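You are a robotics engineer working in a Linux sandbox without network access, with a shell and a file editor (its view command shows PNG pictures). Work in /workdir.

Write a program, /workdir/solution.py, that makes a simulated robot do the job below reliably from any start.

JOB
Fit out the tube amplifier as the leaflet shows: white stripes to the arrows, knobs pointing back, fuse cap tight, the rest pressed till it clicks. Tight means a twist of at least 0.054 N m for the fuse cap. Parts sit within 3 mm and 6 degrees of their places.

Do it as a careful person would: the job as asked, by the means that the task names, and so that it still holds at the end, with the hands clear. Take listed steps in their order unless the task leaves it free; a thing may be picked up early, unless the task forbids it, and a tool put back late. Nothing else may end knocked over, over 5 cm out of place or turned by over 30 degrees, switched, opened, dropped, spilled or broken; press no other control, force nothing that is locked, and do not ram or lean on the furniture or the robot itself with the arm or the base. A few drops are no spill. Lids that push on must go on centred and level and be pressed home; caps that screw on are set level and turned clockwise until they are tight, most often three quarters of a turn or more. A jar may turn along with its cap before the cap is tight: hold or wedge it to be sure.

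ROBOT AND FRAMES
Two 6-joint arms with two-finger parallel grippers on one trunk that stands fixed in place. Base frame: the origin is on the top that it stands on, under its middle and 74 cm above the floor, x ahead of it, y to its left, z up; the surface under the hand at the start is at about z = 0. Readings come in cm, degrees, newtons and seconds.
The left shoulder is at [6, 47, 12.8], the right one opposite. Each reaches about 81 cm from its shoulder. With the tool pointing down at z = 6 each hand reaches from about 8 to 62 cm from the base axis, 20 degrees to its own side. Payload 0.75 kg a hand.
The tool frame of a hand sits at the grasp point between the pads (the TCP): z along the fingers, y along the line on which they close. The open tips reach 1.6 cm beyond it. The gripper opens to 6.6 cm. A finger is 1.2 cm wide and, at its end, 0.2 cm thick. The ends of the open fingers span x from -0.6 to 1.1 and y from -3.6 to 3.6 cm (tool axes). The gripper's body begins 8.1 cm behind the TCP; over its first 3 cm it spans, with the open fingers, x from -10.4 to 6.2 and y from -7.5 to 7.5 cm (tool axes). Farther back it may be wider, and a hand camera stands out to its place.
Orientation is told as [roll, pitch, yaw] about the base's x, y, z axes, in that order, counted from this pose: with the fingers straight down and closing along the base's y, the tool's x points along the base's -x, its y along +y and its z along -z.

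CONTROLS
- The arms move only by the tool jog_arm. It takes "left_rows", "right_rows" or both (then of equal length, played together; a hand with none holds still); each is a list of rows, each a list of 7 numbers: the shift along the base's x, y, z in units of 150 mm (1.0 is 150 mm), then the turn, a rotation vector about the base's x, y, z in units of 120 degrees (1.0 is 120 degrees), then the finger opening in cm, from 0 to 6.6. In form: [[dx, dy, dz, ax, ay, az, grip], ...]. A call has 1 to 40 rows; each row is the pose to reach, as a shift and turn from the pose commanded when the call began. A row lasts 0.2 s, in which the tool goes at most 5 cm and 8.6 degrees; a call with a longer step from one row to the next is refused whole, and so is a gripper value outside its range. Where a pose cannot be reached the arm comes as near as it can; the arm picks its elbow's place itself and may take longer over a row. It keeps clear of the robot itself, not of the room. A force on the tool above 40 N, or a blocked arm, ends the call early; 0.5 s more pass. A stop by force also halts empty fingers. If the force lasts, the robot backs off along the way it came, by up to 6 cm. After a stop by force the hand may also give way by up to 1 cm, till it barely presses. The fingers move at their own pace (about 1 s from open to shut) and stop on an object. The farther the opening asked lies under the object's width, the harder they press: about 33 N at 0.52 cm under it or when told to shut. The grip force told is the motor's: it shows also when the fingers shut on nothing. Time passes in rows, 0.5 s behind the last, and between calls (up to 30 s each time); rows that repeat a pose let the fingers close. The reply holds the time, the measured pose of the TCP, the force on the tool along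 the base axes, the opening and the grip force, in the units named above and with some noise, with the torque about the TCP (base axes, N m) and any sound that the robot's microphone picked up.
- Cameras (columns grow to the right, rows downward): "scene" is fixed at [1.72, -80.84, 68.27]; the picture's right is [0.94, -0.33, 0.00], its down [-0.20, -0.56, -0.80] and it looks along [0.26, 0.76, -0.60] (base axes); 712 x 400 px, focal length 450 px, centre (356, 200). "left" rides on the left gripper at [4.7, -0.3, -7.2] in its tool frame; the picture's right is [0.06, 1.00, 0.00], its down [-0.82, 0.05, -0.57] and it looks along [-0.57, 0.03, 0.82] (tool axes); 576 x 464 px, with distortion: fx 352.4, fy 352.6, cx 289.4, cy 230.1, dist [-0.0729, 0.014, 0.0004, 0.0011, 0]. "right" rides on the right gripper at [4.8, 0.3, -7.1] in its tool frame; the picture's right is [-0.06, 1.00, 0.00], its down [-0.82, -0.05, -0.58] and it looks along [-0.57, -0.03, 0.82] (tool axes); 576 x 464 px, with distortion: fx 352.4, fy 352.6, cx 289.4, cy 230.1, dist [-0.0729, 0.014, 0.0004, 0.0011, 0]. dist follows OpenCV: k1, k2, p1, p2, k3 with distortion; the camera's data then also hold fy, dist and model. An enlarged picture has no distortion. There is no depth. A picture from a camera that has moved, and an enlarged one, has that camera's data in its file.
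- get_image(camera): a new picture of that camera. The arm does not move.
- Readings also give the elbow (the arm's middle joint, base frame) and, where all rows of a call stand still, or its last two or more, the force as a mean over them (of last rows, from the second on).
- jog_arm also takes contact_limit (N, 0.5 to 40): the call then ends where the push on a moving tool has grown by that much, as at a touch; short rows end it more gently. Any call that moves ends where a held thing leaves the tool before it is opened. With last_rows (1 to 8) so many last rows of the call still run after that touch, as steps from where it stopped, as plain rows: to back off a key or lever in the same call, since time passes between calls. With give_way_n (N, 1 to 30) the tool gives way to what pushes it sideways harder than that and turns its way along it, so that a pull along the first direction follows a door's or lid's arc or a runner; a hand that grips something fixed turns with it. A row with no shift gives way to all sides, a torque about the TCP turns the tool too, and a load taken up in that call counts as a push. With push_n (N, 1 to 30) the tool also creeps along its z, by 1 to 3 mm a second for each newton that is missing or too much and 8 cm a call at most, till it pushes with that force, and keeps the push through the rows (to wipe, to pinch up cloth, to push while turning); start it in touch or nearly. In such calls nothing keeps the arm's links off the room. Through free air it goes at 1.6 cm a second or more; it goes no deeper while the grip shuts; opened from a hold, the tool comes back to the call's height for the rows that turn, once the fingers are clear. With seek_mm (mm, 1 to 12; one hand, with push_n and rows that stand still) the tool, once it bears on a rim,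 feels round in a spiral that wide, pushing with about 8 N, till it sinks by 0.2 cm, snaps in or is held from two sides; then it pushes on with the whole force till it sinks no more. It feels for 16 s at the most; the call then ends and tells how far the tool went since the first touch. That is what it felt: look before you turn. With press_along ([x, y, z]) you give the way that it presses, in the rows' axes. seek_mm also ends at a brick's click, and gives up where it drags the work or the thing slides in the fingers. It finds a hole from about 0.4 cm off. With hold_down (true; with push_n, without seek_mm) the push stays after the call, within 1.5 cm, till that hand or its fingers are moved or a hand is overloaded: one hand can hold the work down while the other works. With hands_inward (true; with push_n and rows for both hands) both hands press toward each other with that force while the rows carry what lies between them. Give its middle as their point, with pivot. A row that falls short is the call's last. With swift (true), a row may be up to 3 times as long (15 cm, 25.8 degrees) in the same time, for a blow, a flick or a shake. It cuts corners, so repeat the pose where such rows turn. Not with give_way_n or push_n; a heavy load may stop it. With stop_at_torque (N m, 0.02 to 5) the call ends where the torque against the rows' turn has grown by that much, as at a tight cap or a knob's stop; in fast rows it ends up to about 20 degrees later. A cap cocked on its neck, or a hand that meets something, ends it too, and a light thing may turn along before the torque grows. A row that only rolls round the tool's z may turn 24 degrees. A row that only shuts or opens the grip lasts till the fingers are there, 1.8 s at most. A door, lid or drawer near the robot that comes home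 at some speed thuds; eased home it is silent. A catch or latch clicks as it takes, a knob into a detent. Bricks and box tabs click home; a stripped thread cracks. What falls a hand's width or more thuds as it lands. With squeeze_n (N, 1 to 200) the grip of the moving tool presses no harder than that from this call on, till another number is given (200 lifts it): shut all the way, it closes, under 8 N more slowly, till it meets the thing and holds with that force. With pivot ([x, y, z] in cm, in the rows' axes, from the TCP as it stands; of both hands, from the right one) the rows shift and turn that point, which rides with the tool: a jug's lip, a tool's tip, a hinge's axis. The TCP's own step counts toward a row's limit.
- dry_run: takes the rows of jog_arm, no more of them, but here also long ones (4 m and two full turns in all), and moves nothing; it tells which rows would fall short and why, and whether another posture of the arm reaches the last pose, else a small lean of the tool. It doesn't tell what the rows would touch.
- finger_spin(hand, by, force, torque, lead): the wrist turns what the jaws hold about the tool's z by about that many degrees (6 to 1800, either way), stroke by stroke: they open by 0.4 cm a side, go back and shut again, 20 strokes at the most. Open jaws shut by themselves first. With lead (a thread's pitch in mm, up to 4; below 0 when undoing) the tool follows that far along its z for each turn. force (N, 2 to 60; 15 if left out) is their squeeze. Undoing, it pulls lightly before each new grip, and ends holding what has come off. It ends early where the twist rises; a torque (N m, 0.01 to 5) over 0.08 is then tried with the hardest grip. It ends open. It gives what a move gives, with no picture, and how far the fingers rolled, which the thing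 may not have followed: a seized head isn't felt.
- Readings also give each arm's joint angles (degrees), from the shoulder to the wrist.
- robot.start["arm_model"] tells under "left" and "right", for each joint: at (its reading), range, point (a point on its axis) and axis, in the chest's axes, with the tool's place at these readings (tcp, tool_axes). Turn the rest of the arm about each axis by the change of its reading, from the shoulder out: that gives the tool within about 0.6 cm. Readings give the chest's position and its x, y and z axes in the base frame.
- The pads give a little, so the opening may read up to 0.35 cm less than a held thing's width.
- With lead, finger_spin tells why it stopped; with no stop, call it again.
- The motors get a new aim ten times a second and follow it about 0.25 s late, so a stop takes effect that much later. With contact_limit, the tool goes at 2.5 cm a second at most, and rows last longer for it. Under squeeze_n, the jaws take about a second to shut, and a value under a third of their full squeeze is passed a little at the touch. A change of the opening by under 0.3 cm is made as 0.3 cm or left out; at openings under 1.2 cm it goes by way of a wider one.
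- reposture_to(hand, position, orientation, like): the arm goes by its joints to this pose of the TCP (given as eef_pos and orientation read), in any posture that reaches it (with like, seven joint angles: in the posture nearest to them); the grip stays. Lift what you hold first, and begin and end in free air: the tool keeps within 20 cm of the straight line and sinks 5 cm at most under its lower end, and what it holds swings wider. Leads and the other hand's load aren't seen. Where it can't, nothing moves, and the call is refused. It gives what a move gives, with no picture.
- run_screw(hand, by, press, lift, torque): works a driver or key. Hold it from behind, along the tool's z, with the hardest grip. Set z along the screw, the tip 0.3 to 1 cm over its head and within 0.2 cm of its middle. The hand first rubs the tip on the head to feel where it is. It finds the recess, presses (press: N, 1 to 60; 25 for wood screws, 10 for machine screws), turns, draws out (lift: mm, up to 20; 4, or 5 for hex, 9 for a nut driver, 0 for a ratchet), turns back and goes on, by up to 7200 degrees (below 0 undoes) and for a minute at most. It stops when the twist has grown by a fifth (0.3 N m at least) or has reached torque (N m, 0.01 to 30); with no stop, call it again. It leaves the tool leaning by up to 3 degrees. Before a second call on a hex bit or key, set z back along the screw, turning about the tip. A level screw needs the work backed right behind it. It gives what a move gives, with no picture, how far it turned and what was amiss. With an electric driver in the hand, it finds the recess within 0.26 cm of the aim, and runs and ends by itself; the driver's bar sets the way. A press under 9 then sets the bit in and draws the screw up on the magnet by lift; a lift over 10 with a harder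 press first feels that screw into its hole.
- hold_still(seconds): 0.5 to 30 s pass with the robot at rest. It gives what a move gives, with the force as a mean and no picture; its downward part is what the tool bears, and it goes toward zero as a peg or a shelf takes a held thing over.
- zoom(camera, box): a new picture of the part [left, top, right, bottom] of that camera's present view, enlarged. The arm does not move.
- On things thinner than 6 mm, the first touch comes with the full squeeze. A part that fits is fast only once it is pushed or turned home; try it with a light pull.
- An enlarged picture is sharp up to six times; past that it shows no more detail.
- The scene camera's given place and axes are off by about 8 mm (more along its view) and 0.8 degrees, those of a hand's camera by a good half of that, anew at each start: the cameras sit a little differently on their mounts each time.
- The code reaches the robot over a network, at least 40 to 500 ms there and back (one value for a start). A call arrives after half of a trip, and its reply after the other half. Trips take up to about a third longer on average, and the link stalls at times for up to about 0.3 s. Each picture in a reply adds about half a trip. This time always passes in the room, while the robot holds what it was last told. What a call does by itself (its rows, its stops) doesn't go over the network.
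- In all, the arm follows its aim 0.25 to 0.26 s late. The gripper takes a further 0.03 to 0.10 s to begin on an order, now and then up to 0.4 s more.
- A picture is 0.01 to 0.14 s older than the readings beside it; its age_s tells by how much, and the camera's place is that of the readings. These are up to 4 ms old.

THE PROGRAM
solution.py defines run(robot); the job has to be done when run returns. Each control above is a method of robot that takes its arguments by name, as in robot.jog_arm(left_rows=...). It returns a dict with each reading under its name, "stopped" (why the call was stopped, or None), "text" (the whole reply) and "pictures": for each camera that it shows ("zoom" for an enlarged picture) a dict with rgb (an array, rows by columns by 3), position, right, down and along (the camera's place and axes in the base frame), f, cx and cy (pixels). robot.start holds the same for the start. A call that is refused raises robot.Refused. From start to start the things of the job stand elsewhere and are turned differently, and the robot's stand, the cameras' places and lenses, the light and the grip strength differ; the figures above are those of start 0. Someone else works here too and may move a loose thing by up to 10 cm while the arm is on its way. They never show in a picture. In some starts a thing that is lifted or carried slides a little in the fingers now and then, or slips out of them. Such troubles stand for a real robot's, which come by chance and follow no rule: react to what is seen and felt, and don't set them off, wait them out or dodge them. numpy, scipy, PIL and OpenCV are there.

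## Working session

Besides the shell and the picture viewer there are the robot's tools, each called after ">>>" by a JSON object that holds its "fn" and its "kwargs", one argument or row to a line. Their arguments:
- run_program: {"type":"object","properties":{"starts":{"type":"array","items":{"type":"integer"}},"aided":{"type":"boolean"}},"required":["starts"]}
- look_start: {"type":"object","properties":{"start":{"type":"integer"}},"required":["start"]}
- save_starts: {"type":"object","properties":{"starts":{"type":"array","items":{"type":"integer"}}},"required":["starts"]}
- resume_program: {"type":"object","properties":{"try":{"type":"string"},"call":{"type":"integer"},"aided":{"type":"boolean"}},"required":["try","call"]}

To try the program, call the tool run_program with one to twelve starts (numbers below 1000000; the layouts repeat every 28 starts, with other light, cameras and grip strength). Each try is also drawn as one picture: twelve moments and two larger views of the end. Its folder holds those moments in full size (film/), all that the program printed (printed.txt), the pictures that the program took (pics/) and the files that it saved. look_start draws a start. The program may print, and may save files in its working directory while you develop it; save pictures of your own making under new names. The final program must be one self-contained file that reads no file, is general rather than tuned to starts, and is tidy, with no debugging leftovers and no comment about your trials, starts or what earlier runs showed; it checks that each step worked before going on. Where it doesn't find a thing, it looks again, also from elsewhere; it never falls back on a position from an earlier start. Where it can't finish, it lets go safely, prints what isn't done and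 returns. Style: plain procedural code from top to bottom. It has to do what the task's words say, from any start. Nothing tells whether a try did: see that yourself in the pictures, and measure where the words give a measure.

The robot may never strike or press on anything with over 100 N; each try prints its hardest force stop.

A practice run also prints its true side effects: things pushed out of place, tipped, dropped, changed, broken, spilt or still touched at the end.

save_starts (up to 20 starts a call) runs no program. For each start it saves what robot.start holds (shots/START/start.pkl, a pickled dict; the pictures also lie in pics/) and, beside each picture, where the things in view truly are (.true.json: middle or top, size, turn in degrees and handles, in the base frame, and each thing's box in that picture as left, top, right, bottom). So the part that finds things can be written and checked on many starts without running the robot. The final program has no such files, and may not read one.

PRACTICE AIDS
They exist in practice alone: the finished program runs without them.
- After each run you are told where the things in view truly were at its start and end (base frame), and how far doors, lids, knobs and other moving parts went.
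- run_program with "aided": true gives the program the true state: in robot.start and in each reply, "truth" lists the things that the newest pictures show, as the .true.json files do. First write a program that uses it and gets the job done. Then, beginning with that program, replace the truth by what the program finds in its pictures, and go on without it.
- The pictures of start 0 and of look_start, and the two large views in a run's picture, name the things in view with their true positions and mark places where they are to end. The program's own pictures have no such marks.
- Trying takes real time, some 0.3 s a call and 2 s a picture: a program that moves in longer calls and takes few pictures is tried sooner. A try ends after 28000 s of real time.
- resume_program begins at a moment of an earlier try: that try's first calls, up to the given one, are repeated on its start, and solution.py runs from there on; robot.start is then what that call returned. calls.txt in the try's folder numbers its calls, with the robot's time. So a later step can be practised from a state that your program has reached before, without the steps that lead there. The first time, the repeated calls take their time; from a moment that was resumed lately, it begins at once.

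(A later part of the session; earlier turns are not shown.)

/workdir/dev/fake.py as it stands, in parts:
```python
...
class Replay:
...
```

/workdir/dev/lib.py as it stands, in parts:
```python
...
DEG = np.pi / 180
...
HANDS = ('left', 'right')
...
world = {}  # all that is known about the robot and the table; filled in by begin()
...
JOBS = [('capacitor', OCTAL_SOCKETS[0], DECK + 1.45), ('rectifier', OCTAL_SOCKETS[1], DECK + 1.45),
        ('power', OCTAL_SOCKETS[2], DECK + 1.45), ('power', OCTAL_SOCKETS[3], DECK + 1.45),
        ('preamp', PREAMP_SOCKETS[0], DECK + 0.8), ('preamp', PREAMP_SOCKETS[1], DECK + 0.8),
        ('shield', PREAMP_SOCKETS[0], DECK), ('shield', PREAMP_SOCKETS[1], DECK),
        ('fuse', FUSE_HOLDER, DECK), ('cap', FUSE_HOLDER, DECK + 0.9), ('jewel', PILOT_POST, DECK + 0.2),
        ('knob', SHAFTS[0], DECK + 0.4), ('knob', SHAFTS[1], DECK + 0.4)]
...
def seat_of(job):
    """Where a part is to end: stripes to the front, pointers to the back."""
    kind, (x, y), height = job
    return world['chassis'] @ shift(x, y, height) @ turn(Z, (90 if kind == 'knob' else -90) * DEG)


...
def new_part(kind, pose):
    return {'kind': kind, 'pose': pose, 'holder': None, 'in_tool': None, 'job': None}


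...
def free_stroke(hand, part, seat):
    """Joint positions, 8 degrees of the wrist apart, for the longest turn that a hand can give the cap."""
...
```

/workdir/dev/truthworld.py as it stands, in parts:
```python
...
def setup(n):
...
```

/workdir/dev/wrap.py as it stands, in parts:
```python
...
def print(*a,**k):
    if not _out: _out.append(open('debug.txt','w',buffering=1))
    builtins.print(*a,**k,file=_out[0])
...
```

>>> {"fn": "run_program", "kwargs": {
  "starts": [101,102,104,105,107,108,110,111,121],
  "aided": true
}}

```text
start 101: the program ran to its end; ended at 2719 s after 1079 calls; force stops 0; side effects: none; picture: runs/042_start101/film.png
truly, at the start (base frame, cm): amplifier chassis middle [35.3, -12.0, 5.9], turned -97.0 degrees; glass fuse middle [27.8, 16.1, 2.0], turned -92.0 degrees; filter capacitor middle [15.1, 19.2, 1.8], turned 98.0 degrees; brown-based rectifier tube middle [55.8, 28.6, 2.1], turned 37.0 degrees; black-based power tube middle [22.3, 28.5, 1.6], turned -113.0 degrees; black-based power tube middle [49.7, 12.1, 1.6], turned 171.0 degrees; small preamp tube middle [18.9, 33.0, 1.0], turned -28.0 degrees; small preamp tube middle [20.0, 9.7, 1.0], turned 88.0 degrees; tube shield middle [15.7, -23.6, 1.4], turned -95.0 degrees; tube shield middle [44.5, -44.1, 1.4], turned 134.0 degrees; fuse cap middle [23.8, -36.6, 1.4], turned -129.0 degrees; pilot lamp jewel middle [25.7, -42.6, 0.9], turned -13.0 degrees; pointer knob middle [36.3, -33.3, 1.0], turned -128.0 degrees; pointer knob middle [14.6, -32.9, 1.0], turned -1.0 degrees; drilled tube block middle [35.3, 15.8, 1.0], turned -92.0 degrees; amplifier leaflet middle [64.7, -6.5, 13.3], turned -91.0 degrees
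truly, at the end (base frame, cm): amplifier chassis middle [35.3, -12.0, 5.9], turned -97.0 degrees; filter capacitor middle [40.8, -22.8, 9.5], turned -99.0 degrees; brown-based rectifier tube middle [33.6, -24.7, 11.3], turned -97.0 degrees; black-based power tube middle [35.2, -11.6, 10.1], turned -98.0 degrees; black-based power tube middle [34.4, -17.9, 10.1], turned -97.0 degrees; tube shield middle [36.7, 0.7, 8.2], turned 173.0 degrees; tube shield middle [36.0, -5.2, 8.2], turned 173.0 degrees; fuse cap middle [27.2, -22.3, 7.4], turned -98.0 degrees; pilot lamp jewel middle [28.1, -15.1, 6.3], turned -150.0 degrees; pointer knob middle [30.2, 0.2, 6.6], turned -97.0 degrees; pointer knob middle [29.3, -7.2, 6.6], turned -97.0 degrees; drilled tube block middle [35.3, 15.7, 1.0], turned -92.0 degrees
All parts are fitted. | calls 1080 cpu 101 rss 273

start 102: the program ran to its end; ended at 2878 s after 1176 calls; force stops 0; side effects: none; picture: runs/042_start102/film.png
truly, at the start (base frame, cm): amplifier chassis middle [27.2, -5.2, 5.9], turned -89.0 degrees; filter capacitor middle [33.5, 42.9, 1.8], turned -67.0 degrees; brown-based rectifier tube middle [44.8, 34.9, 2.1], turned 60.0 degrees; black-based power tube middle [43.8, 3.7, 1.6], turned -113.0 degrees; black-based power tube middle [15.0, 31.4, 1.6], turned -128.0 degrees; small preamp tube middle [38.8, 15.6, 1.0], turned -7.0 degrees; small preamp tube middle [19.8, 25.4, 1.0], turned -149.0 degrees; tube shield middle [11.6, -13.9, 1.4], turned 90.0 degrees; tube shield middle [34.8, -26.0, 1.4], turned 7.0 degrees; fuse cap middle [23.8, -35.7, 1.4], turned 169.0 degrees; pilot lamp jewel middle [31.2, -35.2, 0.9], turned 74.0 degrees; pointer knob middle [23.0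, -26.3, 1.0], turned -89.0 degrees; pointer knob middle [17.1, -32.4, 1.0], turned 108.0 degrees; drilled tube block middle [31.4, 24.3, 1.0], turned -90.0 degrees; amplifier leaflet middle [62.5, 1.1, 13.3], turned -89.0 degrees
truly, at the end (base frame, cm): amplifier chassis middle [27.2, -5.2, 5.9], turned -89.0 degrees; filter capacitor middle [34.2, -15.0, 9.5], turned -91.0 degrees; brown-based rectifier tube middle [27.3, -18.0, 11.3], turned -90.0 degrees; black-based power tube middle [27.1, -11.2, 10.1], turned -89.0 degrees; black-based power tube middle [27.0, -4.8, 10.1], turned -89.0 degrees; tube shield middle [26.8, 7.6, 8.2], turned 151.0 degrees; tube shield middle [26.9, 1.6, 8.2], turned -179.0 degrees; fuse cap middle [20.6, -16.5, 7.4], turned -85.0 degrees; pilot lamp jewel middle [20.5, -9.3, 6.3], turned -4.0 degrees; pointer knob middle [20.4, 6.2, 6.6], turned -89.0 degrees; pointer knob middle [20.5, -1.3, 6.6], turned -88.0 degrees; drilled tube block middle [31.4, 24.4, 1.0], turned -90.0 degrees
cap: the cap is not where it was | All parts are fitted. | calls 1177 cpu 123 rss 280

start 104: the program ran to its end; ended at 3072 s after 1284 calls; force stops 0; side effects: none; picture: runs/042_start104/film.png
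truly, at the start (base frame, cm): amplifier chassis middle [19.1, -3.6, 5.9], turned 100.0 degrees; filter capacitor middle [23.3, 39.4, 1.8], turned -67.0 degrees; brown-based rectifier tube middle [11.7, 24.8, 2.1], turned 117.0 degrees; black-based power tube middle [51.9, 24.5, 1.6], turned -137.0 degrees; black-based power tube middle [41.8, 18.5, 1.6], turned 158.0 degrees; small preamp tube middle [40.2, 7.3, 1.0], turned -178.0 degrees; small preamp tube middle [17.7, 21.3, 1.0], turned 155.0 degrees; tube shield middle [26.5, -36.5, 1.4], turned -162.0 degrees; tube shield middle [37.0, -9.4, 1.4], turned 172.0 degrees; pilot lamp jewel middle [38.0, -1.1, 0.9], turned 140.0 degrees; pointer knob middle [42.6, -20.1, 1.0], turned -76.0 degrees; pointer knob middle [5.5, -29.9, 1.0], turned -169.0 degrees; drilled tube block middle [29.0, 24.5, 1.0], turned -90.0 degrees; amplifier leaflet middle [56.7, -3.7, 13.3], turned -90.0 degrees
truly, at the end (base frame, cm): amplifier chassis middle [19.1, -3.6, 5.9], turned 100.0 degrees; glass fuse middle [23.9, 8.6, 6.8], turned 113.0 degrees; filter capacitor middle [10.6, 5.1, 9.5], turned 102.0 degrees; brown-based rectifier tube middle [17.1, 9.1, 11.3], turned 102.0 degrees; black-based power tube middle [18.3, 2.4, 10.1], turned 102.0 degrees; black-based power tube middle [19.3, -3.9, 10.1], turned 99.0 degrees; small preamp tube middle [20.4, -10.2, 8.1], turned 33.0 degrees; tube shield middle [21.4, -16.2, 8.2], turned -51.0 degrees; tube shield middle [20.4, -10.2, 8.2], turned 175.0 degrees; fuse cap middle [23.9, 8.6, 7.4], turned -87.0 degrees; pilot lamp jewel middle [25.1, 1.5, 6.3], turned -38.0 degrees; pointer knob middle [27.5, -13.8, 6.6], turned 101.0 degrees; pointer knob middle [26.3,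 -6.4, 6.6], turned 99.0 degrees; drilled tube block middle [29.0, 24.5, 1.0], turned -90.0 degrees
capacitor: the capacitor slipped out of the fingers | All parts are fitted. | calls 1285 cpu 144 rss 277

start 105: the program ran to its end; ended at 2723 s after 1107 calls; force stops 0; side effects: none; picture: runs/042_start105/film.png
truly, at the start (base frame, cm): amplifier chassis middle [38.8, -8.4, 5.9], turned -92.0 degrees; glass fuse middle [26.5, 19.5, 2.0], turned -90.0 degrees; filter capacitor middle [13.6, 17.3, 1.8], turned 94.0 degrees; brown-based rectifier tube middle [19.6, 5.5, 2.1], turned -68.0 degrees; black-based power tube middle [27.1, 34.2, 1.6], turned 117.0 degrees; black-based power tube middle [7.2, 28.2, 1.6], turned 130.0 degrees; small preamp tube middle [45.0, 20.0, 1.0], turned -8.0 degrees; small preamp tube middle [43.8, 27.9, 1.0], turned 1.0 degrees; tube shield middle [23.7, -36.2, 1.4], turned -155.0 degrees; tube shield middle [38.9, -46.7, 1.4], turned 14.0 degrees; fuse cap middle [15.2, -36.3, 1.4], turned 152.0 degrees; pilot lamp jewel middle [13.1, -17.4, 0.9], turned -173.0 degrees; pointer knob middle [41.8, -31.6, 1.0], turned -70.0 degrees; pointer knob middle [31.7, -33.4, 1.0], turned -147.0 degrees; drilled tube block middle [34.0, 19.5, 1.0], turned -90.0 degrees; amplifier leaflet middle [64.2, -20.2, 13.3], turned -84.0 degrees
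truly, at the end (base frame, cm): amplifier chassis middle [38.8, -8.4, 5.9], turned -92.0 degrees; filter capacitor middle [45.2, -18.6, 9.5], turned -92.0 degrees; brown-based rectifier tube middle [38.1, -21.1, 11.3], turned -92.0 degrees; black-based power tube middle [38.3, -14.3, 10.1], turned -92.0 degrees; small preamp tube middle [38.8, -1.6, 8.1], turned 20.0 degrees; small preamp tube middle [39.0, 4.4, 8.1], turned 100.0 degrees; tube shield middle [38.8, -1.6, 8.2], turned 28.0 degrees; tube shield middle [39.0, 4.4, 8.2], turned -168.0 degrees; fuse cap middle [31.6, -19.3, 7.4], turned -79.0 degrees; pilot lamp jewel middle [31.8, -12.1, 6.3], turned -53.0 degrees; pointer knob middle [32.3, -4.1, 6.6], turned -92.0 degrees; pointer knob middle [32.6, 3.4, 6.6], turned -92.0 degrees; drilled tube block middle [34.1, 19.4, 1.0], turned -90.0 degrees
All parts are fitted. | calls 1108 cpu 106 rss 261

start 107: the program ran to its end; ended at 1748 s after 748 calls; force stops 0; side effects: none; picture: runs/042_start107/film.png
truly, at the start (base frame, cm): amplifier chassis middle [31.3, 2.8, 5.9], turned -91.0 degrees; glass fuse middle [30.3, 32.8, 2.0], turned -93.0 degrees; filter capacitor middle [22.2, 38.1, 1.7], turned 86.0 degrees; brown-based rectifier tube middle [10.5, 17.0, 2.1], turned -172.0 degrees; black-based power tube middle [48.6, 42.9, 1.9], turned 111.0 degrees; black-based power tube middle [47.5, 2.2, 1.6], turned -44.0 degrees; small preamp tube middle [29.3, 43.3, 1.1], turned -2.0 degrees; small preamp tube middle [48.8, 22.9, 1.0], turned 62.0 degrees; tube shield middle [39.0, -23.7, 1.4], turned -82.0 degrees; tube shield middle [48.7, -16.0, 1.4], turned 165.0 degrees; fuse cap middle [19.5, -34.7, 1.4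], turned -50.0 degrees; pilot lamp jewel middle [31.9, -22.1, 0.9], turned 26.0 degrees; pointer knob middle [15.6, -9.6, 1.0], turned -116.0 degrees; pointer knob middle [20.1, -18.6, 1.0], turned 85.0 degrees; drilled tube block middle [37.8, 32.4, 1.0], turned -93.0 degrees; amplifier leaflet middle [65.5, 3.4, 13.3], turned -96.0 degrees
truly, at the end (base frame, cm): amplifier chassis middle [31.3, 2.8, 5.9], turned -91.0 degrees; glass fuse middle [24.2, -8.2, 6.8], turned 119.0 degrees; filter capacitor middle [37.9, -7.3, 9.5], turned -91.0 degrees; brown-based rectifier tube middle [30.8, -10.0, 11.3], turned -91.0 degrees; black-based power tube middle [31.1, 3.2, 10.1], turned -93.0 degrees; black-based power tube middle [30.9, -3.2, 10.1], turned -92.0 degrees; small preamp tube middle [31.2, 9.6, 8.1], turned 164.0 degrees; tube shield middle [31.3, 15.6, 8.2], turned -121.0 degrees; tube shield middle [31.2, 9.6, 8.2], turned -167.0 degrees; fuse cap middle [24.2, -8.2, 7.9], turned -92.0 degrees; pilot lamp jewel middle [31.9, -22.1, 0.9], turned 26.0 degrees; pointer knob middle [15.6, -9.6, 1.0], turned -116.0 degrees; pointer knob middle [20.1, -18.6, 1.0], turned 85.0 degrees; drilled tube block middle [37.8, 32.4, 1.0], turned -93.0 degrees
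cap: the left arm does not reach there | cap: the left arm does not reach there | cap: the left arm does not reach there | cap: the left arm does not reach there | cap: the left arm does not reach there | cap: the left arm does not reach there | Not done: cap, jewel, knob, knob | calls 749 cpu 95 rss 269

start 108: the program ran to its end; ended at 2986 s after 1156 calls; force stops 0; side effects: none; picture: runs/042_start108/film.png
truly, at the start (base frame, cm): amplifier chassis middle [32.5, 2.0, 5.9], turned -90.0 degrees; filter capacitor middle [14.7, 33.2, 1.8], turned -30.0 degrees; brown-based rectifier tube middle [53.8, 38.0, 2.1], turned 21.0 degrees; black-based power tube middle [21.7, 29.5, 1.6], turned -179.0 degrees; black-based power tube middle [47.3, 6.7, 1.6], turned 7.0 degrees; small preamp tube middle [27.2, 42.2, 1.0], turned 89.0 degrees; small preamp tube middle [25.5, 21.1, 1.0], turned 3.0 degrees; tube shield middle [17.7, -31.5, 1.4], turned 173.0 degrees; tube shield middle [14.4, -7.6, 1.4], turned -34.0 degrees; fuse cap middle [45.4, -40.8, 1.4], turned -22.0 degrees; pilot lamp jewel middle [30.7, -34.8, 0.9], turned -116.0 degrees; pointer knob middle [37.7, -17.6, 1.0], turned 158.0 degrees; pointer knob middle [30.7, -23.4, 1.0], turned 102.0 degrees; drilled tube block middle [34.0, 29.5, 1.0], turned -90.0 degrees; amplifier leaflet middle [64.7, 5.8, 13.3], turned -91.0 degrees
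truly, at the end (base frame, cm): amplifier chassis middle [32.5, 2.0, 5.9], turned -90.0 degrees; glass fuse middle [25.7, -9.1, 6.8], turned -61.0 degrees; filter capacitor middle [39.3, -8.0, 9.5], turned -90.0 degrees; brown-based rectifier tube middle [32.3, -10.8, 11.3], turned -91.0 degrees; black-based power tube middle [32.3, -4.0, 10.1], turned -90.0 degrees; black-based power tube middle [32.3, 2.4, 10.1], turned -90.0 degrees; small preamp tube middle [32.3, 8.8, 8.1], turned -29.0 degrees; tube shield middle [32.3, 8.8, 8.2], turned -150.0 degrees; tube shield middle [32.3, 14.8, 8.2], turned 105.0 degrees; fuse cap middle [25.7, -9.2, 7.4], turned -86.0 degrees; pilot lamp jewel middle [25.7, -2.0, 6.3], turned -118.0 degrees; pointer knob middle [25.9, 6.0, 6.6], turned -90.0 degrees; pointer knob middle [25.9, 13.5, 6.6], turned -91.0 degrees; drilled tube block middle [33.9, 29.5, 1.0], turned -90.0 degrees
shield: the shield stops 0.5 cm from its seat | All parts are fitted. | calls 1157 cpu 108 rss 264

start 110: the program ran to its end; ended at 3135 s after 1171 calls; force stops 0; side effects: none; picture: runs/042_start110/film.png
truly, at the start (base frame, cm): amplifier chassis middle [20.1, -8.5, 5.9], turned -92.0 degrees; filter capacitor middle [45.7, 21.6, 1.8], turned -179.0 degrees; brown-based rectifier tube middle [51.5, 14.5, 2.1], turned -166.0 degrees; black-based power tube middle [36.4, 8.1, 1.6], turned -107.0 degrees; black-based power tube middle [42.2, -14.1, 1.6], turned 23.0 degrees; small preamp tube middle [26.0, 33.3, 1.0], turned 19.0 degrees; small preamp tube middle [44.2, -8.5, 1.0], turned -49.0 degrees; tube shield middle [38.0, -30.5, 1.4], turned 19.0 degrees; tube shield middle [7.4, -29.3, 1.4],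 turned 164.0 degrees; fuse cap middle [54.9, -42.4, 1.4], turned 157.0 degrees; pilot lamp jewel middle [35.4, -23.4, 0.9], turned -150.0 degrees; pointer knob middle [39.7, -4.0, 1.0], turned -111.0 degrees; pointer knob middle [24.0, -43.0, 1.0], turned -99.0 degrees; drilled tube block middle [31.5, 21.3, 1.0], turned -106.0 degrees; amplifier leaflet middle [65.2, -15.2, 13.3], turned -89.0 degrees
truly, at the end (base frame, cm): amplifier chassis middle [20.1, -8.5, 5.9], turned -92.0 degrees; filter capacitor middle [26.5, -18.8, 9.5], turned -93.0 degrees; brown-based rectifier tube middle [19.4, -21.3, 11.3], turned -92.0 degrees; black-based power tube middle [19.9, -8.1, 10.1], turned -91.0 degrees; black-based power tube middle [19.7, -14.5, 10.1], turned -92.0 degrees; tube shield middle [20.4, 4.3, 8.2], turned 58.0 degrees; tube shield middle [20.1, -1.7, 8.2], turned 178.0 degrees; fuse cap middle [12.9, -19.5, 7.4], turned -176.0 degrees; pilot lamp jewel middle [13.2, -12.3, 6.3], turned 122.0 degrees; pointer knob middle [13.9, 3.2, 6.6], turned -92.0 degrees; pointer knob middle [13.7, -4.3, 6.6], turned -92.0 degrees; drilled tube block middle [31.5, 21.3, 1.0], turned -106.0 degrees
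All parts are fitted. | calls 1172 cpu 115 rss 259

start 111: the program ran to its end; ended at 2837 s after 1183 calls; force stops 0; side effects: none; picture: runs/042_start111/film.png
truly, at the start (base frame, cm): amplifier chassis middle [18.8, -3.7, 5.9], turned -94.0 degrees; filter capacitor middle [28.2, 35.7, 1.8], turned 91.0 degrees; brown-based rectifier tube middle [3.5, 26.6, 2.1], turned -127.0 degrees; black-based power tube middle [36.6, 14.4, 1.6], turned 98.0 degrees; black-based power tube middle [35.7, 2.0, 1.6], turned -166.0 degrees; small preamp tube middle [13.8, 15.9, 1.0], turned -133.0 degrees; small preamp tube middle [37.0, 22.0, 1.0], turned -35.0 degrees; tube shield middle [11.3, -34.3, 1.4], turned 5.0 degrees; tube shield middle [30.7, -25.6, 1.4], turned 46.0 degrees; fuse cap middle [29.7, -35.8, 1.4], turned -87.0 degrees; pilot lamp jewel middle [25.3, -43.0, 0.9], turned 5.0 degrees; pointer knob middle [2.3, -22.4, 1.0], turned -121.0 degrees; pointer knob middle [9.3, -26.2, 1.0], turned 57.0 degrees; amplifier leaflet middle [55.4, 8.0, 13.3], turned -86.0 degrees; drilled tube block middle [24.0, 24.5, 1.0], turned -90.0 degrees
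truly, at the end (base frame, cm): amplifier chassis middle [18.8, -3.7, 5.9], turned -94.0 degrees; glass fuse middle [11.1, -14.4, 6.8], turned 130.0 degrees; filter capacitor middle [24.8, -14.2, 9.5], turned -95.0 degrees; brown-based rectifier tube middle [17.6, -16.5, 11.3], turned -95.0 degrees; black-based power tube middle [18.6, -3.3, 10.1], turned -95.0 degrees; black-based power tube middle [18.2, -9.7, 10.1], turned -94.0 degrees; small preamp tube middle [19.1, 3.1, 8.1], turned -93.0 degrees; tube shield middle [19.1, 3.1, 8.2], turned -19.0 degrees; tube shield middle [19.6, 9.0, 8.2], turned 102.0 degrees; fuse cap middle [11.2, -14.4, 7.4], turned 88.0 degrees; pilot lamp jewel middle [11.7, -7.2, 6.3], turned -162.0 degrees; pointer knob middle [12.5, 0.7, 6.6], turned -94.0 degrees; pointer knob middle [13.1, 8.2, 6.6], turned -94.0 degrees; drilled tube block middle [24.0, 24.6, 1.0], turned -91.0 degrees
preamp: the preamp is no longer where it was seen | All parts are fitted. | calls 1184 cpu 137 rss 277

start 121: the program ran to its end; ended at 4058 s after 1808 calls; force stops 0; side effects: none; picture: runs/042_start121/film.png
truly, at the start (base frame, cm): amplifier chassis middle [17.5, 2.0, 5.9], turned -90.0 degrees; filter capacitor middle [1.6, 22.4, 1.8], turned 115.0 degrees; brown-based rectifier tube middle [34.6, -0.3, 2.1], turned 18.0 degrees; black-based power tube middle [35.0, 19.2, 1.6], turned -15.0 degrees; black-based power tube middle [33.8, 10.1, 1.6], turned 103.0 degrees; small preamp tube middle [32.1, 39.3, 1.0], turned -129.0 degrees; tube shield middle [37.4, -33.1, 1.4], turned 97.0 degrees; tube shield middle [15.0, -24.5, 1.4], turned -64.0 degrees; fuse cap middle [3.0, -28.7, 1.4], turned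 -12.0 degrees; pilot lamp jewel middle [4.3, -13.6, 0.9], turned 105.0 degrees; pointer knob middle [28.4, -18.7, 1.0], turned -136.0 degrees; pointer knob middle [22.5, -21.6, 1.0], turned 150.0 degrees; amplifier leaflet middle [50.8, -3.1, 13.3], turned -94.0 degrees; drilled tube block middle [21.9, 27.0, 1.0], turned -89.0 degrees
truly, at the end (base frame, cm): amplifier chassis middle [17.4, 2.2, 5.9], turned -91.0 degrees; glass fuse middle [10.5, -8.9, 6.8], turned 28.0 degrees; filter capacitor middle [23.7, -7.9, 9.6], turned -89.0 degrees; brown-based rectifier tube middle [17.0, -10.6, 11.3], turned -90.0 degrees; black-based power tube middle [17.2, 2.6, 10.1], turned -92.0 degrees; black-based power tube middle [17.1, -3.8, 10.1], turned -91.0 degrees; small preamp tube middle [17.4, 15.0, 8.1], turned 151.0 degrees; tube shield middle [17.3, 9.0, 8.2], turned 31.0 degrees; tube shield middle [17.4, 15.0, 8.2], turned -136.0 degrees; fuse cap middle [10.5, -8.9, 7.4], turned -141.0 degrees; pilot lamp jewel middle [10.5, -1.7, 6.3], turned -61.0 degrees; pointer knob middle [10.8, 6.3, 6.6], turned -91.0 degrees; pointer knob middle [10.9, 13.8, 6.6], turned -99.0 degrees; drilled tube block middle [21.8, 27.0, 1.0], turned -89.0 degrees
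preamp: the preamp is no longer where it was seen | cap: the left hand is held up on its way | cap: the left hand is held up on its way | cap: the left hand is held up on its way | knob: the knob stops 0.7 cm from its seat | knob: the knob does not find its way in | All parts are fitted. | calls 1809 cpu 175 rss 278
```

```bash
cd /workdir; grep -n -A14 "== cap 0" runs/042_start107/debug.txt | cut -c1-200; echo; sed -n '/== cap 0/,$p' runs/042_start121/debug.txt | cut -c1-200
```

```text
143:== cap 0
144-  rest fit 0.79 [-0.09  0.1   0.04] t0 y-50
145-  pick right h2.0/t0/a0 1.2 0.7
146-  relook 0.81 [ 0.04  0.   -0.03]
147-  hover right 0.4 [ 65.  15.  90.   1.  73. 110.]
148-  held 0.79 None [-0.01 -0.44 -0.24 -0.04  0.04  0.04] [ 0.1   0.14 -0.03] t1 y-95
149-checkpoint hover9 call 710
150-   3.89:0(0.44) 
151-   2.53:-0(0.16) 2.43:1 2.14:1 1.77:1 
152-     dab [-0. -0.] [-0.02 -0.09  1.77]
153-   1.77:1 
154-   1.31:2 1.04:0 0.75:0 
155-     dab [-0. -0.] [ 0.01 -0.02  0.75]
156-   0.75:0 0.44:6 
157-cap: the left arm does not reach there

== cap 0
  rest fit 0.82 [0.09 0.11 0.04] t0 y-12
  pick right h2.0/t0/a90 1.2 0.7
  relook 0.8 [ 0.01  0.11 -0.04]
  hover right 0.4 [ 83.   6. 101.   3.  71. 130.]
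  held 0.78 None [-0.86 -1.52 -0.1  -0.01 -0.05  0.05] [0.04 0.12 0.01] t0 y-142
checkpoint hover9 call 816
   4.04:0(0.26) 
   2.54:-1 2.25:1(0.17) 1.84:2(0.15) 
     dab [-0. -0.] [0.14 0.07 1.84]
   1.84:2(0.15) 
   1.35:-2(0.15) 1.23:3 0.85:3 0.54:1 
     dab [-0. -0.] [ 0.01 -0.04  0.54]
   0.54:1 0.42:8 
  twist [0.08 0.06 0.04 0.04 0.05 0.01] [-1.2  5.8  6.5] [0.1  0.1  0.35] t0 y125
  twist [0.04 0.05 0.04 0.08 0.06 0.05] [-0.6 -3.2 -2.7] [0.1  0.1  0.35] t0 y29
  twist [0.07 0.05 0.04 0.02 0.02 0.05] [-1.5 -2.5  2.2] [0.1  0.1  0.25] t0 y-67
  twist [0.04 0.05 0.06 0.04 0.02 0.06] [-0.5 19.2 -0.4] [0.1  0.1  0.25] t0 y-160
  twist [0.05 0.   0.05 0.07 0.07 0.02] [-1.4 -7.2 -1.9] [0.1  0.1  0.25] t0 y114
  twist [0.07 0.05 0.02 0.06 0.03 0.08] [ 1.6 -0.8  0.4] [0.1  0.1  0.15] t0 y21
  twist [0.05 0.06 0.1  0.13 0.12] [ -0.9 -24.3  -4.5] [0.09 0.18 0.15] t0 y-56
  twist [0.05 0.05 0.05 0.03 0.05 0.07] [-2.4  5.3  4.3] [0.09 0.18 0.15] t0 y-109
  twist [-0.01  0.02  0.02  0.04  0.1   0.09] [-2.3 -6.5 -4.2] [0.09 0.18 0.15] t0 y-137
  twist [0.08 0.05 0.06 0.04 0.01 0.04] [-2.9  0.3  4.3] [0.09 0.18 0.05] t0 y160
cap: the left hand is held up on its way
== cap 1
  twist [0.06 0.04 0.06 0.11 0.08 0.03] [ -3.2 -11.7  -0.5] [0.09 0.18 0.05] t0 y66
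  twist [0.03 0.07 0.1  0.07 0.12 0.05] [ -3.1 -15.6   0.1] [0.09 0.18 0.05] t0 y11
  twist [0.01 0.04 0.05 0.09 0.12 0.03] [ -4.7 -15.9  -0.4] [ 0.09  0.18 -0.05] t0 y-44
  twist [0.02 0.04 0.08 0.05 0.09 0.07] [-3.3 -8.3 -1.1] [ 0.09  0.18 -0.05] t0 y-65
  twist [-0.02  0.04  0.05  0.1   0.16  0.26] [-4.5 -9.6  1.5] [ 0.09  0.18 -0.05] t0 y-141
cap: the left hand is held up on its way
== cap 2
  twist [0.17 0.08 0.2  0.25] [-1.3 -9.3 -0.2] [ 0.09  0.18 -0.05] t0 y-141
  twist [0.18 0.08 0.24 0.2  0.05 0.12] [-0.7 -3.7  0.1] [ 0.09  0.18 -0.05] t0 y-141
  twist [0.23 0.16 0.05 0.18] [-8.2 22.8  4.4] [ 0.09  0.18 -0.05] t0 y-141
  twist [0.02 0.16 0.16 0.21] [-8.4 27.3  5.8] [ 0.09  0.18 -0.05] t0 y-141
  twist [0.05 0.04 0.05 0.04 0.11 0.08] [ -5.  -22.9   0.4] [ 0.1   0.08 -0.05] t0 y-121
  twist [0.02 0.08 0.16 0.25] [ -3.  -27.9  -0.2] [ 0.1   0.08 -0.05] t0 y-37
  twist [0.07 0.04 0.07 0.1  0.07 0.09] [-5.6  6.9 -1.7] [ 0.1   0.08 -0.05] t0 y-61
cap: the left hand is held up on its way
== cap 3
  twist [0.09 0.09] [-2.4 20.4 10.5] [0.1  0.08 0.05] t0 y-1
  twist [0.04 0.06 0.05 0.05 0.   0.05] [-0.2 10.3  0.1] [ 0.09  0.18 -0.05] t0 y-65
  twist [0.04 0.03 0.08 0.04 0.05 0.08] [-2.3 -9.3  0.4] [ 0.09  0.18 -0.05] t0 y-108
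  twist [0.06 0.05 0.12 0.1  0.14 0.17] [-1.8 16.   2.4] [ 0.09  0.18 -0.05] t0 y-141
  twist [0.06 0.11 0.09 0.11 0.12 0.13] [-1.2 13.9 -6.6] [ 0.09  0.18 -0.05] t0 y-141
  twist [0.06 0.13 0.24] [-1.3  3.  -0.2] [ 0.09  0.18 -0.05] t0 y-141
  twist [0.16 0.17 0.1  0.24] [-9.6 22.1 10. ] [ 0.09  0.18 -0.05] t0 y-141
  twist [ 0.04  0.04 -0.    0.13  0.14  0.19] [ -8.5 -23.    4.9] [ 0.1   0.08 -0.05] t0 y-141
  twist [-0.01  0.01  0.11  0.12  0.21] [ -5.8 -28.    4.7] [ 0.1   0.08 -0.05] t0 y-137
  twist [0.14 0.04 0.22] [-2.7 -3.1 -0.9] [ 0.1   0.08 -0.05] t0 y-141
  twist [0.06 0.11 0.21] [-5.4 12.8  2.3] [ 0.2   0.08 -0.05] t0 y-141
  twist [0.06 0.03 0.06 0.08 0.16 0.2 ] [-0.5  6.9  3.2] [ 0.2   0.08 -0.05] t0 y-141
  twist [0.05 0.13 0.14 0.2 ] [-8.6 20.4  9.4] [ 0.2   0.08 -0.05] t0 y-141
  twist [0.15 0.   0.29] [-3.5 -3.6 -0.4] [ 0.2   0.08 -0.05] t0 y-141
  twist [0.17 0.15 0.13 0.25] [-8.2 19.   7. ] [ 0.2   0.08 -0.05] t0 y-141
  twist [0.13 0.17 0.23] [-3.  13.6  0.2] [ 0.2   0.08 -0.05] t0 y-141
  twist [0.22] [-1.9 -3.4 -1.9] [ 0.2   0.08 -0.05] t0 y-141
  stands 0.81 [-0.05  0.66  0.   -0.24  0.26 -0.03] [ 0.42 -0.18 -0.02] t0 y-141
checkpoint job10 call 1330
== jewel 0
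  rest fit 0.88 [ 0.52 -0.34  0.03] t0 y105
  pick right h1.0/t0/a210 1.2 1.6
  relook 0.93 [ 0.03 -0.03 -0.  ]
  hover right 0.6 [84. 21. 86.  2. 71. 56.]
  held 0.83 None [-0.03  0.38 -0.07 -0.02 -0.01  0.05] [ 0.29 -0.21  0.05] t1 y-62
checkpoint hover10 call 1362
   2.53:0(0.42) 
   1.11:1 0.91:1 0.79:8 
     dab [-0. -0.] [ 0.06 -0.02  0.79]
   0.92:1 0.79:7 
     dab [-0.04 -0.  ] [-0.02 -0.06  0.79]
   1.05:1 0.75:4 0.70:3 0.52:6(0.18) 0.11:2 
     dab [-0.04  0.08] [-0.12  0.27  0.11]
  [1388 jog_arm] None heard: snap
   0.11:2 0.09:12 0.09:15 0.08:16 0.07:19 0.07:20 0.07:23 0.06:26 -0.01:28 CLICK
checkpoint job11 call 1391
== knob 0
  rest fit 0.83 [ 0.57 -0.01 -0.01] t0 y150
  pick right h1.4/t15/a90 1.2 1.5
  relook 0.87 [0.04 0.02 0.02]
  hover right 0.8 [85. 44. 46.  4. 73. -3.]
  held 0.84 -1.3 [-0.74 -0.26 -0.34 -0.01  0.05 -0.1 ] [-0.04 -0.28  0.13] t0 y-91
checkpoint hover11 call 1421
   2.57:0(0.36) 
   1.43:-0 1.25:0 1.04:2(0.17) 1.05:1(0.16) 1.04:7(0.17) 1.05:4 1.04:9 
     dab [-0. -0.] [0.   0.17 1.04]
   1.43:-0 1.17:0(0.13) 1.15:0 1.14:6 1.14:4 1.14:11 
     dab [-0. -0.] [0.04 0.07 1.14]
   1.31:-0(0.14) 1.16:4 1.15:8 
     dab [-0.   -0.04] [-0.    0.    1.15]
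  hover right 0.7 [85. 43. 48.  4. 71. -5.]
  held 0.86 1.7 [ 0.27  0.03 -0.02  0.02 -0.04  0.02] [ 0.02 -0.26  0.03] t1 y-89
checkpoint hover11 call 1457
   2.67:0(0.13) 
   1.38:-1 1.16:4 1.09:2(0.11) 0.98:2(0.22) 0.98:2(0.22) 0.98:3(0.22) 0.97:2(0.21) 0.98:4(0.21) 0.95:3(0.13) 0.86:5 0.48:10(0.34) 
     dab [-0.   -0.04] [ 0.01 -0.41  0.48]
   0.48:10 0.44:8 0.43:15 0.42:21 0.42:23 0.42:25 0.42:26 0.41:28 0.40:29 0.38:32 
  held 0.49 None [-7.35 -0.43 -0.46  0.03  0.12  0.13] [-0.09 -0.25  0.06] t35 y-91
  no click at [ 0.1  -0.4   0.55]
knob: the knob stops 0.7 cm from its seat
== knob 1
  hover right 0.7 [84. 36. 62.  6. 57. -4.]
  held 0.46 None [13.54  0.06 -0.35 -0.09  1.05  0.2 ] [ 0.09 -1.05 -0.12] t43 y-91
  hover right 1.1 [85. 47. 39.  4. 83. -3.]
  held 0.74 -0.6 [29.16  0.28  0.37  0.08 -0.34  0.25] [ 0.04 -0.19  0.03] t29 y-90
  set down [35.2  2.4  0. ] 1.0
  held 0.84 -0.3 [-1.27 -0.44 -0.05  0.01  0.   -0.04] [0.14 0.15 0.04] t1 y116
   0.86:-1 0.60:0(0.31) 0.18:1 -0.03:6 -0.03:5 -0.04:10 
  rest fit 0.8 [ 0.21  0.25 -0.02] t0 y116
  pick left h1.4/t0/a225 1.2 0.8
  relook 0.83 [-0.07  0.03  0.01]
  hover left 0.3 [-83.   1. 112.   2.  66.  52.]
  held 0.87 0.9 [-0.05 -2.1   0.49  0.11  0.01  0.06] [-0.03 -0.12  0.02] t2 y-90
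checkpoint hover11 call 1573
   2.68:-1(0.31) 
   1.44:-2 1.28:0(0.14) 1.19:9(0.11) 
     dab [-0.   -0.04] [ 0.06 -0.13  1.19]
   1.36:-0 1.17:4 1.12:12 
     dab [-0.04 -0.  ] [-0.01  0.05  1.12]
   1.42:-2 1.31:0(0.12) 1.18:8(0.13) 
     dab [-0.08 -0.04] [-0.1  -0.16  1.18]
  hover left 0.3 [-82.   1. 112.   0.  66.  55.]
  held 0.85 -0.3 [-0.18  0.29  0.11 -0.01  0.04  0.1 ] [ 0.03 -0.19 -0.01] t1 y-91
checkpoint hover11 call 1597
   2.71:-1(0.17) 
   1.46:-2 1.27:6 1.27:8 
     dab [-0.04 -0.  ] [-0.07 -0.09  1.27]
   1.38:-0 1.30:7 
     dab [ 0.08 -0.  ] [0.08 0.02 1.3 ]
   1.39:-1 1.28:7 1.29:12 
     dab [-0.12  0.04] [-0.13  0.04  1.29]
  hover left 0.4 [-82.   2. 112.   0.  66.  55.]
  held 0.84 0.2 [ 0.03 -0.14 -0.05  0.01  0.   -0.04] [ 0.02 -0.18 -0.03] t1 y-91
checkpoint hover11 call 1622
   2.63:-1(0.17) 
   1.38:-2(0.10) 1.25:7(0.13) 1.26:6 1.25:9 
     dab [ 0.04 -0.04] [-0.07 -0.09  1.25]
   1.37:-2 1.23:8(0.12) 
     dab [ 0.12 -0.  ] [ 0.22 -0.06  1.23]
   1.45:1 1.26:0 1.22:11 
     dab [-0.    0.08] [-0.04  0.05  1.22]
  hover left 0.4 [-82.   2. 112.   0.  66.  55.]
  held 0.85 0.2 [ 1.01 -0.49  0.04  0.    0.01  0.03] [ 0.02 -0.23  0.02] t1 y-91
checkpoint hover11 call 1649
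   2.68:-0 
   1.37:-0 1.29:6 1.29:4 1.29:15 
     dab [ 0.08 -0.04] [ 0.09 -0.13  1.29]
   1.44:-0 1.28:0 1.27:10 
     dab [0.12 0.08] [0.11 0.02 1.27]
   1.39:-0 1.29:5 1.29:12 
     dab [-0.16  0.08] [-0.18  0.06  1.29]
knob: the knob does not find its way in
== knob 2
  set down [34.5  7.3  0. ] 1.0
  held 0.86 -0.8 [-0.3   0.77 -0.15 -0.05 -0.03 -0.02] [0.17 0.26 0.02] t1 y-56
   0.75:-1 0.39:0 0.12:0 0.06:8 
  rest fit 0.84 [ 0.08  0.2  -0.  ] t0 y-56
  pick left h1.4/t0/a210 1.2 0.8
  relook 0.84 [-0.   -0.06 -0.01]
  hover left 0.3 [-83.   1. 113.   2.  66.  67.]
  held 0.75 4.1 [ 1.73 -3.37  0.16  0.08  0.   -0.02] [ 0.02 -0.17  0.04] t2 y-91
checkpoint hover11 call 1722
   2.56:-1(0.16) 
   1.43:-1 1.25:1(0.18) 0.99:2 0.67:2(0.13) 
     dab [0.12 0.12] [0.1  0.25 0.67]
  [1737 jog_arm] None heard: snap
   0.67:2 0.18:2 0.12:12 0.11:14 0.08:20 0.09:21 0.07:27 -0.14:28 -0.16:26 -0.25:28 CLICK
  stands 0.81 [-0.58 -0.19 -8.03  0.07  0.25 -0.01] [-0.07 -0.17  0.01] t0 y-99
checkpoint job12 call 1748
== knob 0
  rest fit 0.84 [ 0.57  0.08 -0.03] t0 y-136
  pick right h1.4/t0/a120 1.2 0.8
  relook 0.86 [-0.03  0.01 -0.01]
  hover right 0.3 [ 85.  38.  55.   2.  85. -33.]
  held 0.87 -4.7 [-2.71 -0.66  0.23  0.   -0.03 -0.09] [ 0.18 -0.23  0.1 ] t1 y-93
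checkpoint hover12 call 1781
   2.50:-0(0.16) 
   1.35:0 1.05:-1 1.04:5 1.03:4 0.46:2(0.11) 
     dab [-0. -0.] [-0.03  0.19  0.46]
  [1795 jog_arm] None heard: snap
   0.46:2 0.10:10 0.08:10 0.03:12 0.02:17 0.02:19 0.01:23 -0.09:24 CLICK
  stands 0.79 [-0.6  -0.35 -1.04 -0.05  0.3   0.  ] [ 0.08 -0.22 -0.  ] t0 y-91
checkpoint job13 call 1805
== letting go 0
All parts are fitted.
calls 1809 cpu 175
```

View /workdir/runs/042_start121/film.png

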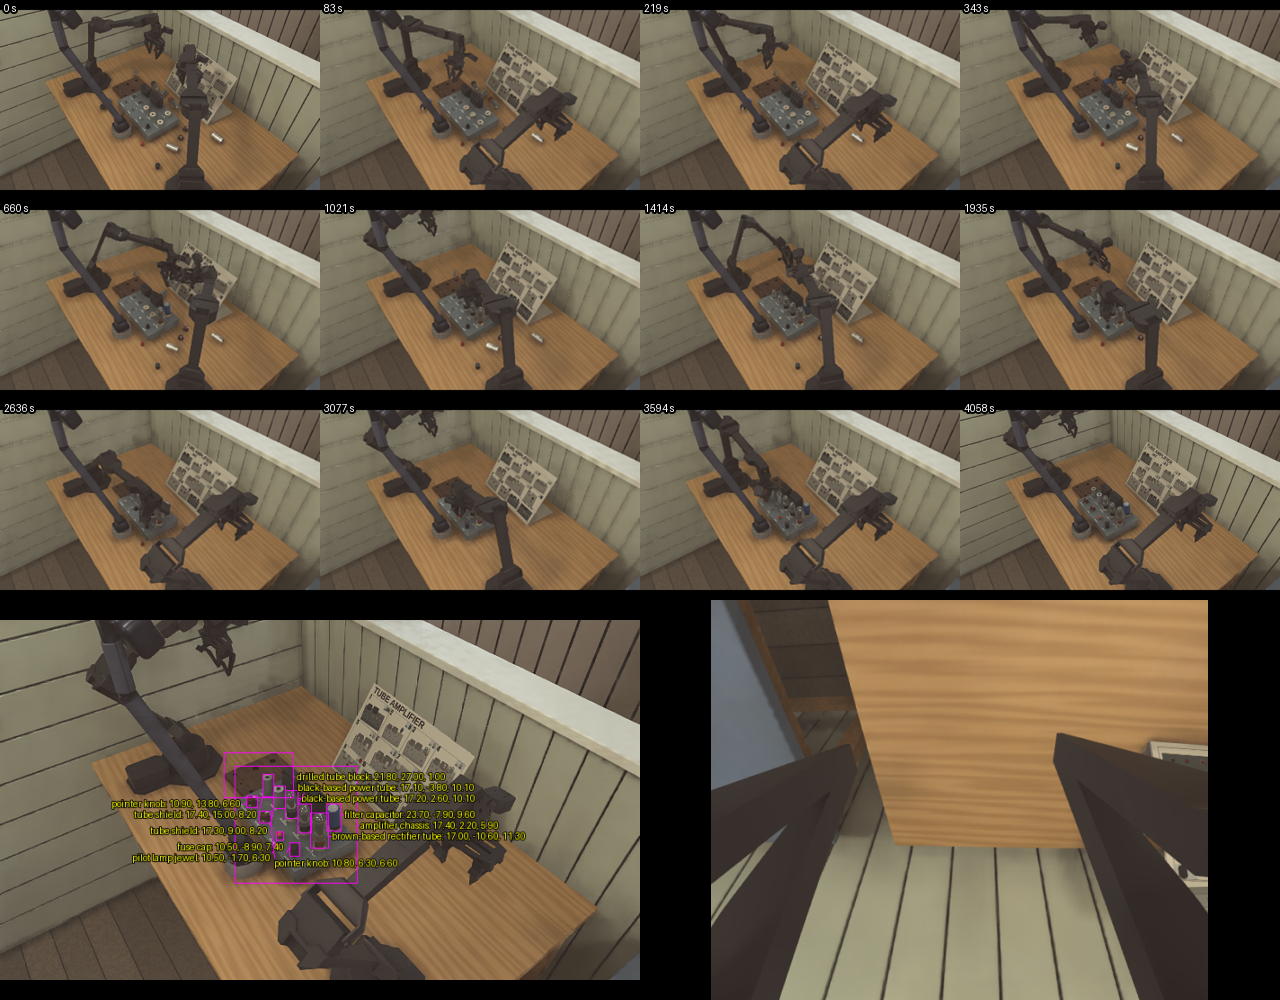

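```bash
cd /workdir/dev; cat > t76.py <<'E'
from truthworld import *
for n in range(28):
    setup(n); world['parts']=[dict(new_part(j[0],seat_of(j)),job=j) for j in JOBS[:10]]; part=world['parts'][-1]; out=[]
    for h in HANDS:
        s=free_stroke(h,part,part['pose']); out.append(f"{len(s):2d} {(s[0,:5]/DEG).round() if len(s) else ''}")
    print(n,*out)
E
python3 t76.py; cat > t77.py <<'E'
from data import *
import sys
r=Replay('/workdir/runs/'+sys.argv[1]); last={}
for i,e in enumerate(r.LOG):
    if isinstance(e[2],dict):
        for t in e[2].get('truth') or []:
            if t['name'].startswith(sys.argv[2]) and t['centre'][2]>float(sys.argv[3]) and t['centre'][2]<float(sys.argv[4]):
                k=(tuple(t['centre']),t['yaw'])
                if last.get(t['name'])!=k: print(i,t['centre'],t['yaw'],t['tilt'],end='; ')
                last[t['name']]=k
print()
E
python3 t77.py 042_start121 filter 9 9.8;python3 t77.py 042_start121 "amplifier ch" 0 9.8;  sed -n '/== capacitor 0/,/== rect/p' ../runs/042_start121/debug.txt | tail -6 | cut -c1-200
```

```text
0  0  12 [ 64.  -4. 121.   0.  63.]
1  0  12 [ 71.  -6. 124.   0.  63.]
2  0  12 [ 56.   2. 114.   0.  64.]
3 12 [-73.  43.  48.   0.  88.]  5 [69. 20. 88.  0. 72.]
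4  0  13 [58. 13. 98.  0. 68.]
5  0  12 [ 62.  -3. 120.   0.  63.]
6  0  12 [69. 13. 99.  0. 68.]
7  0  12 [ 55.   2. 114.   0.  64.]
8 12 [-80.  52.  33.  -0.  95.] 12 [ 76.  10. 103.   0.  67.]
9 13 [-85.  49.  38.  -0.  93.] 13 [ 83.   9. 105.   0.  66.]
10  0  12 [ 55.   2. 114.   0.  64.]
11 10 [-59.  25.  80.   0.  75.]  0 
12  0  13 [ 60.   1. 115.   0.  64.]
13  0  12 [ 81.  -7. 125.   0.  63.]
14  0  12 [ 72.  -9. 127.   0.  62.]
15  0  12 [ 68.  -2. 118.   0.  63.]
16  0  13 [ 66.   5. 110.   0.  65.]
17  0  12 [ 49.  -1. 117.   0.  63.]
18  0  12 [ 64.   1. 115.   0.  64.]
19  7 [-37.  17.  93.   0.  70.]  0 
20 12 [-65.  16.  94.   0.  70.]  0 
21  0  12 [ 47.   8. 106.   0.  66.]
22 13 [-65.  20.  88.   0.  72.]  5 [71. 49. 37.  0. 93.]
23  0  13 [65. 17. 93.  0. 70.]
24  0  12 [63. 17. 93.  0. 70.]
25 12 [-69.  27.  77.  -0.  76.] 12 [71. 36. 62.  0. 82.]
26  0  12 [ 76.  -8. 126.   0.  62.]
27  0  12 [ 81.   0. 116.   0.  64.]
158 [24.3, -8.0, 9.5] -91.0 0; 181 [24.3, -7.9, 9.5] -90.0 1; 182 [24.1, -7.9, 9.5] -90.0 2; 185 [24.1, -7.9, 9.6] -90.0 4; 186 [24.1, -7.9, 9.6] -89.0 4; 187 [24.0, -7.9, 9.6] -89.0 5; 188 [23.9, -8.0, 9.6] -89.0 6; 922 [23.5, -7.9, 9.6] -90.0 6; 1083 [23.6, -7.9, 9.6] -90.0 6; 1213 [23.7, -7.9, 9.6] -90.0 6; 1587 [23.7, -7.9, 9.6] -89.0 5; 
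0 [17.5, 2.0, 5.9] -90.0 0; 922 [17.3, 2.2, 5.9] -91.0 0; 1104 [17.3, 2.3, 5.9] -91.0 0; 1146 [17.3, 2.2, 5.9] -91.0 0; 1208 [17.4, 2.2, 5.9] -91.0 0; 
   1.52:1 1.20:0(0.11) 0.97:6 0.74:3 
     dab [-0. -0.] [-0.04 -0.04  0.74]
  [158 jog_arm] None heard: snap
   0.74:3 0.49:9 0.47:8 0.38:12 0.32:16 -0.04:15 CLICK
checkpoint job1 call 161
== rectifier 0
```

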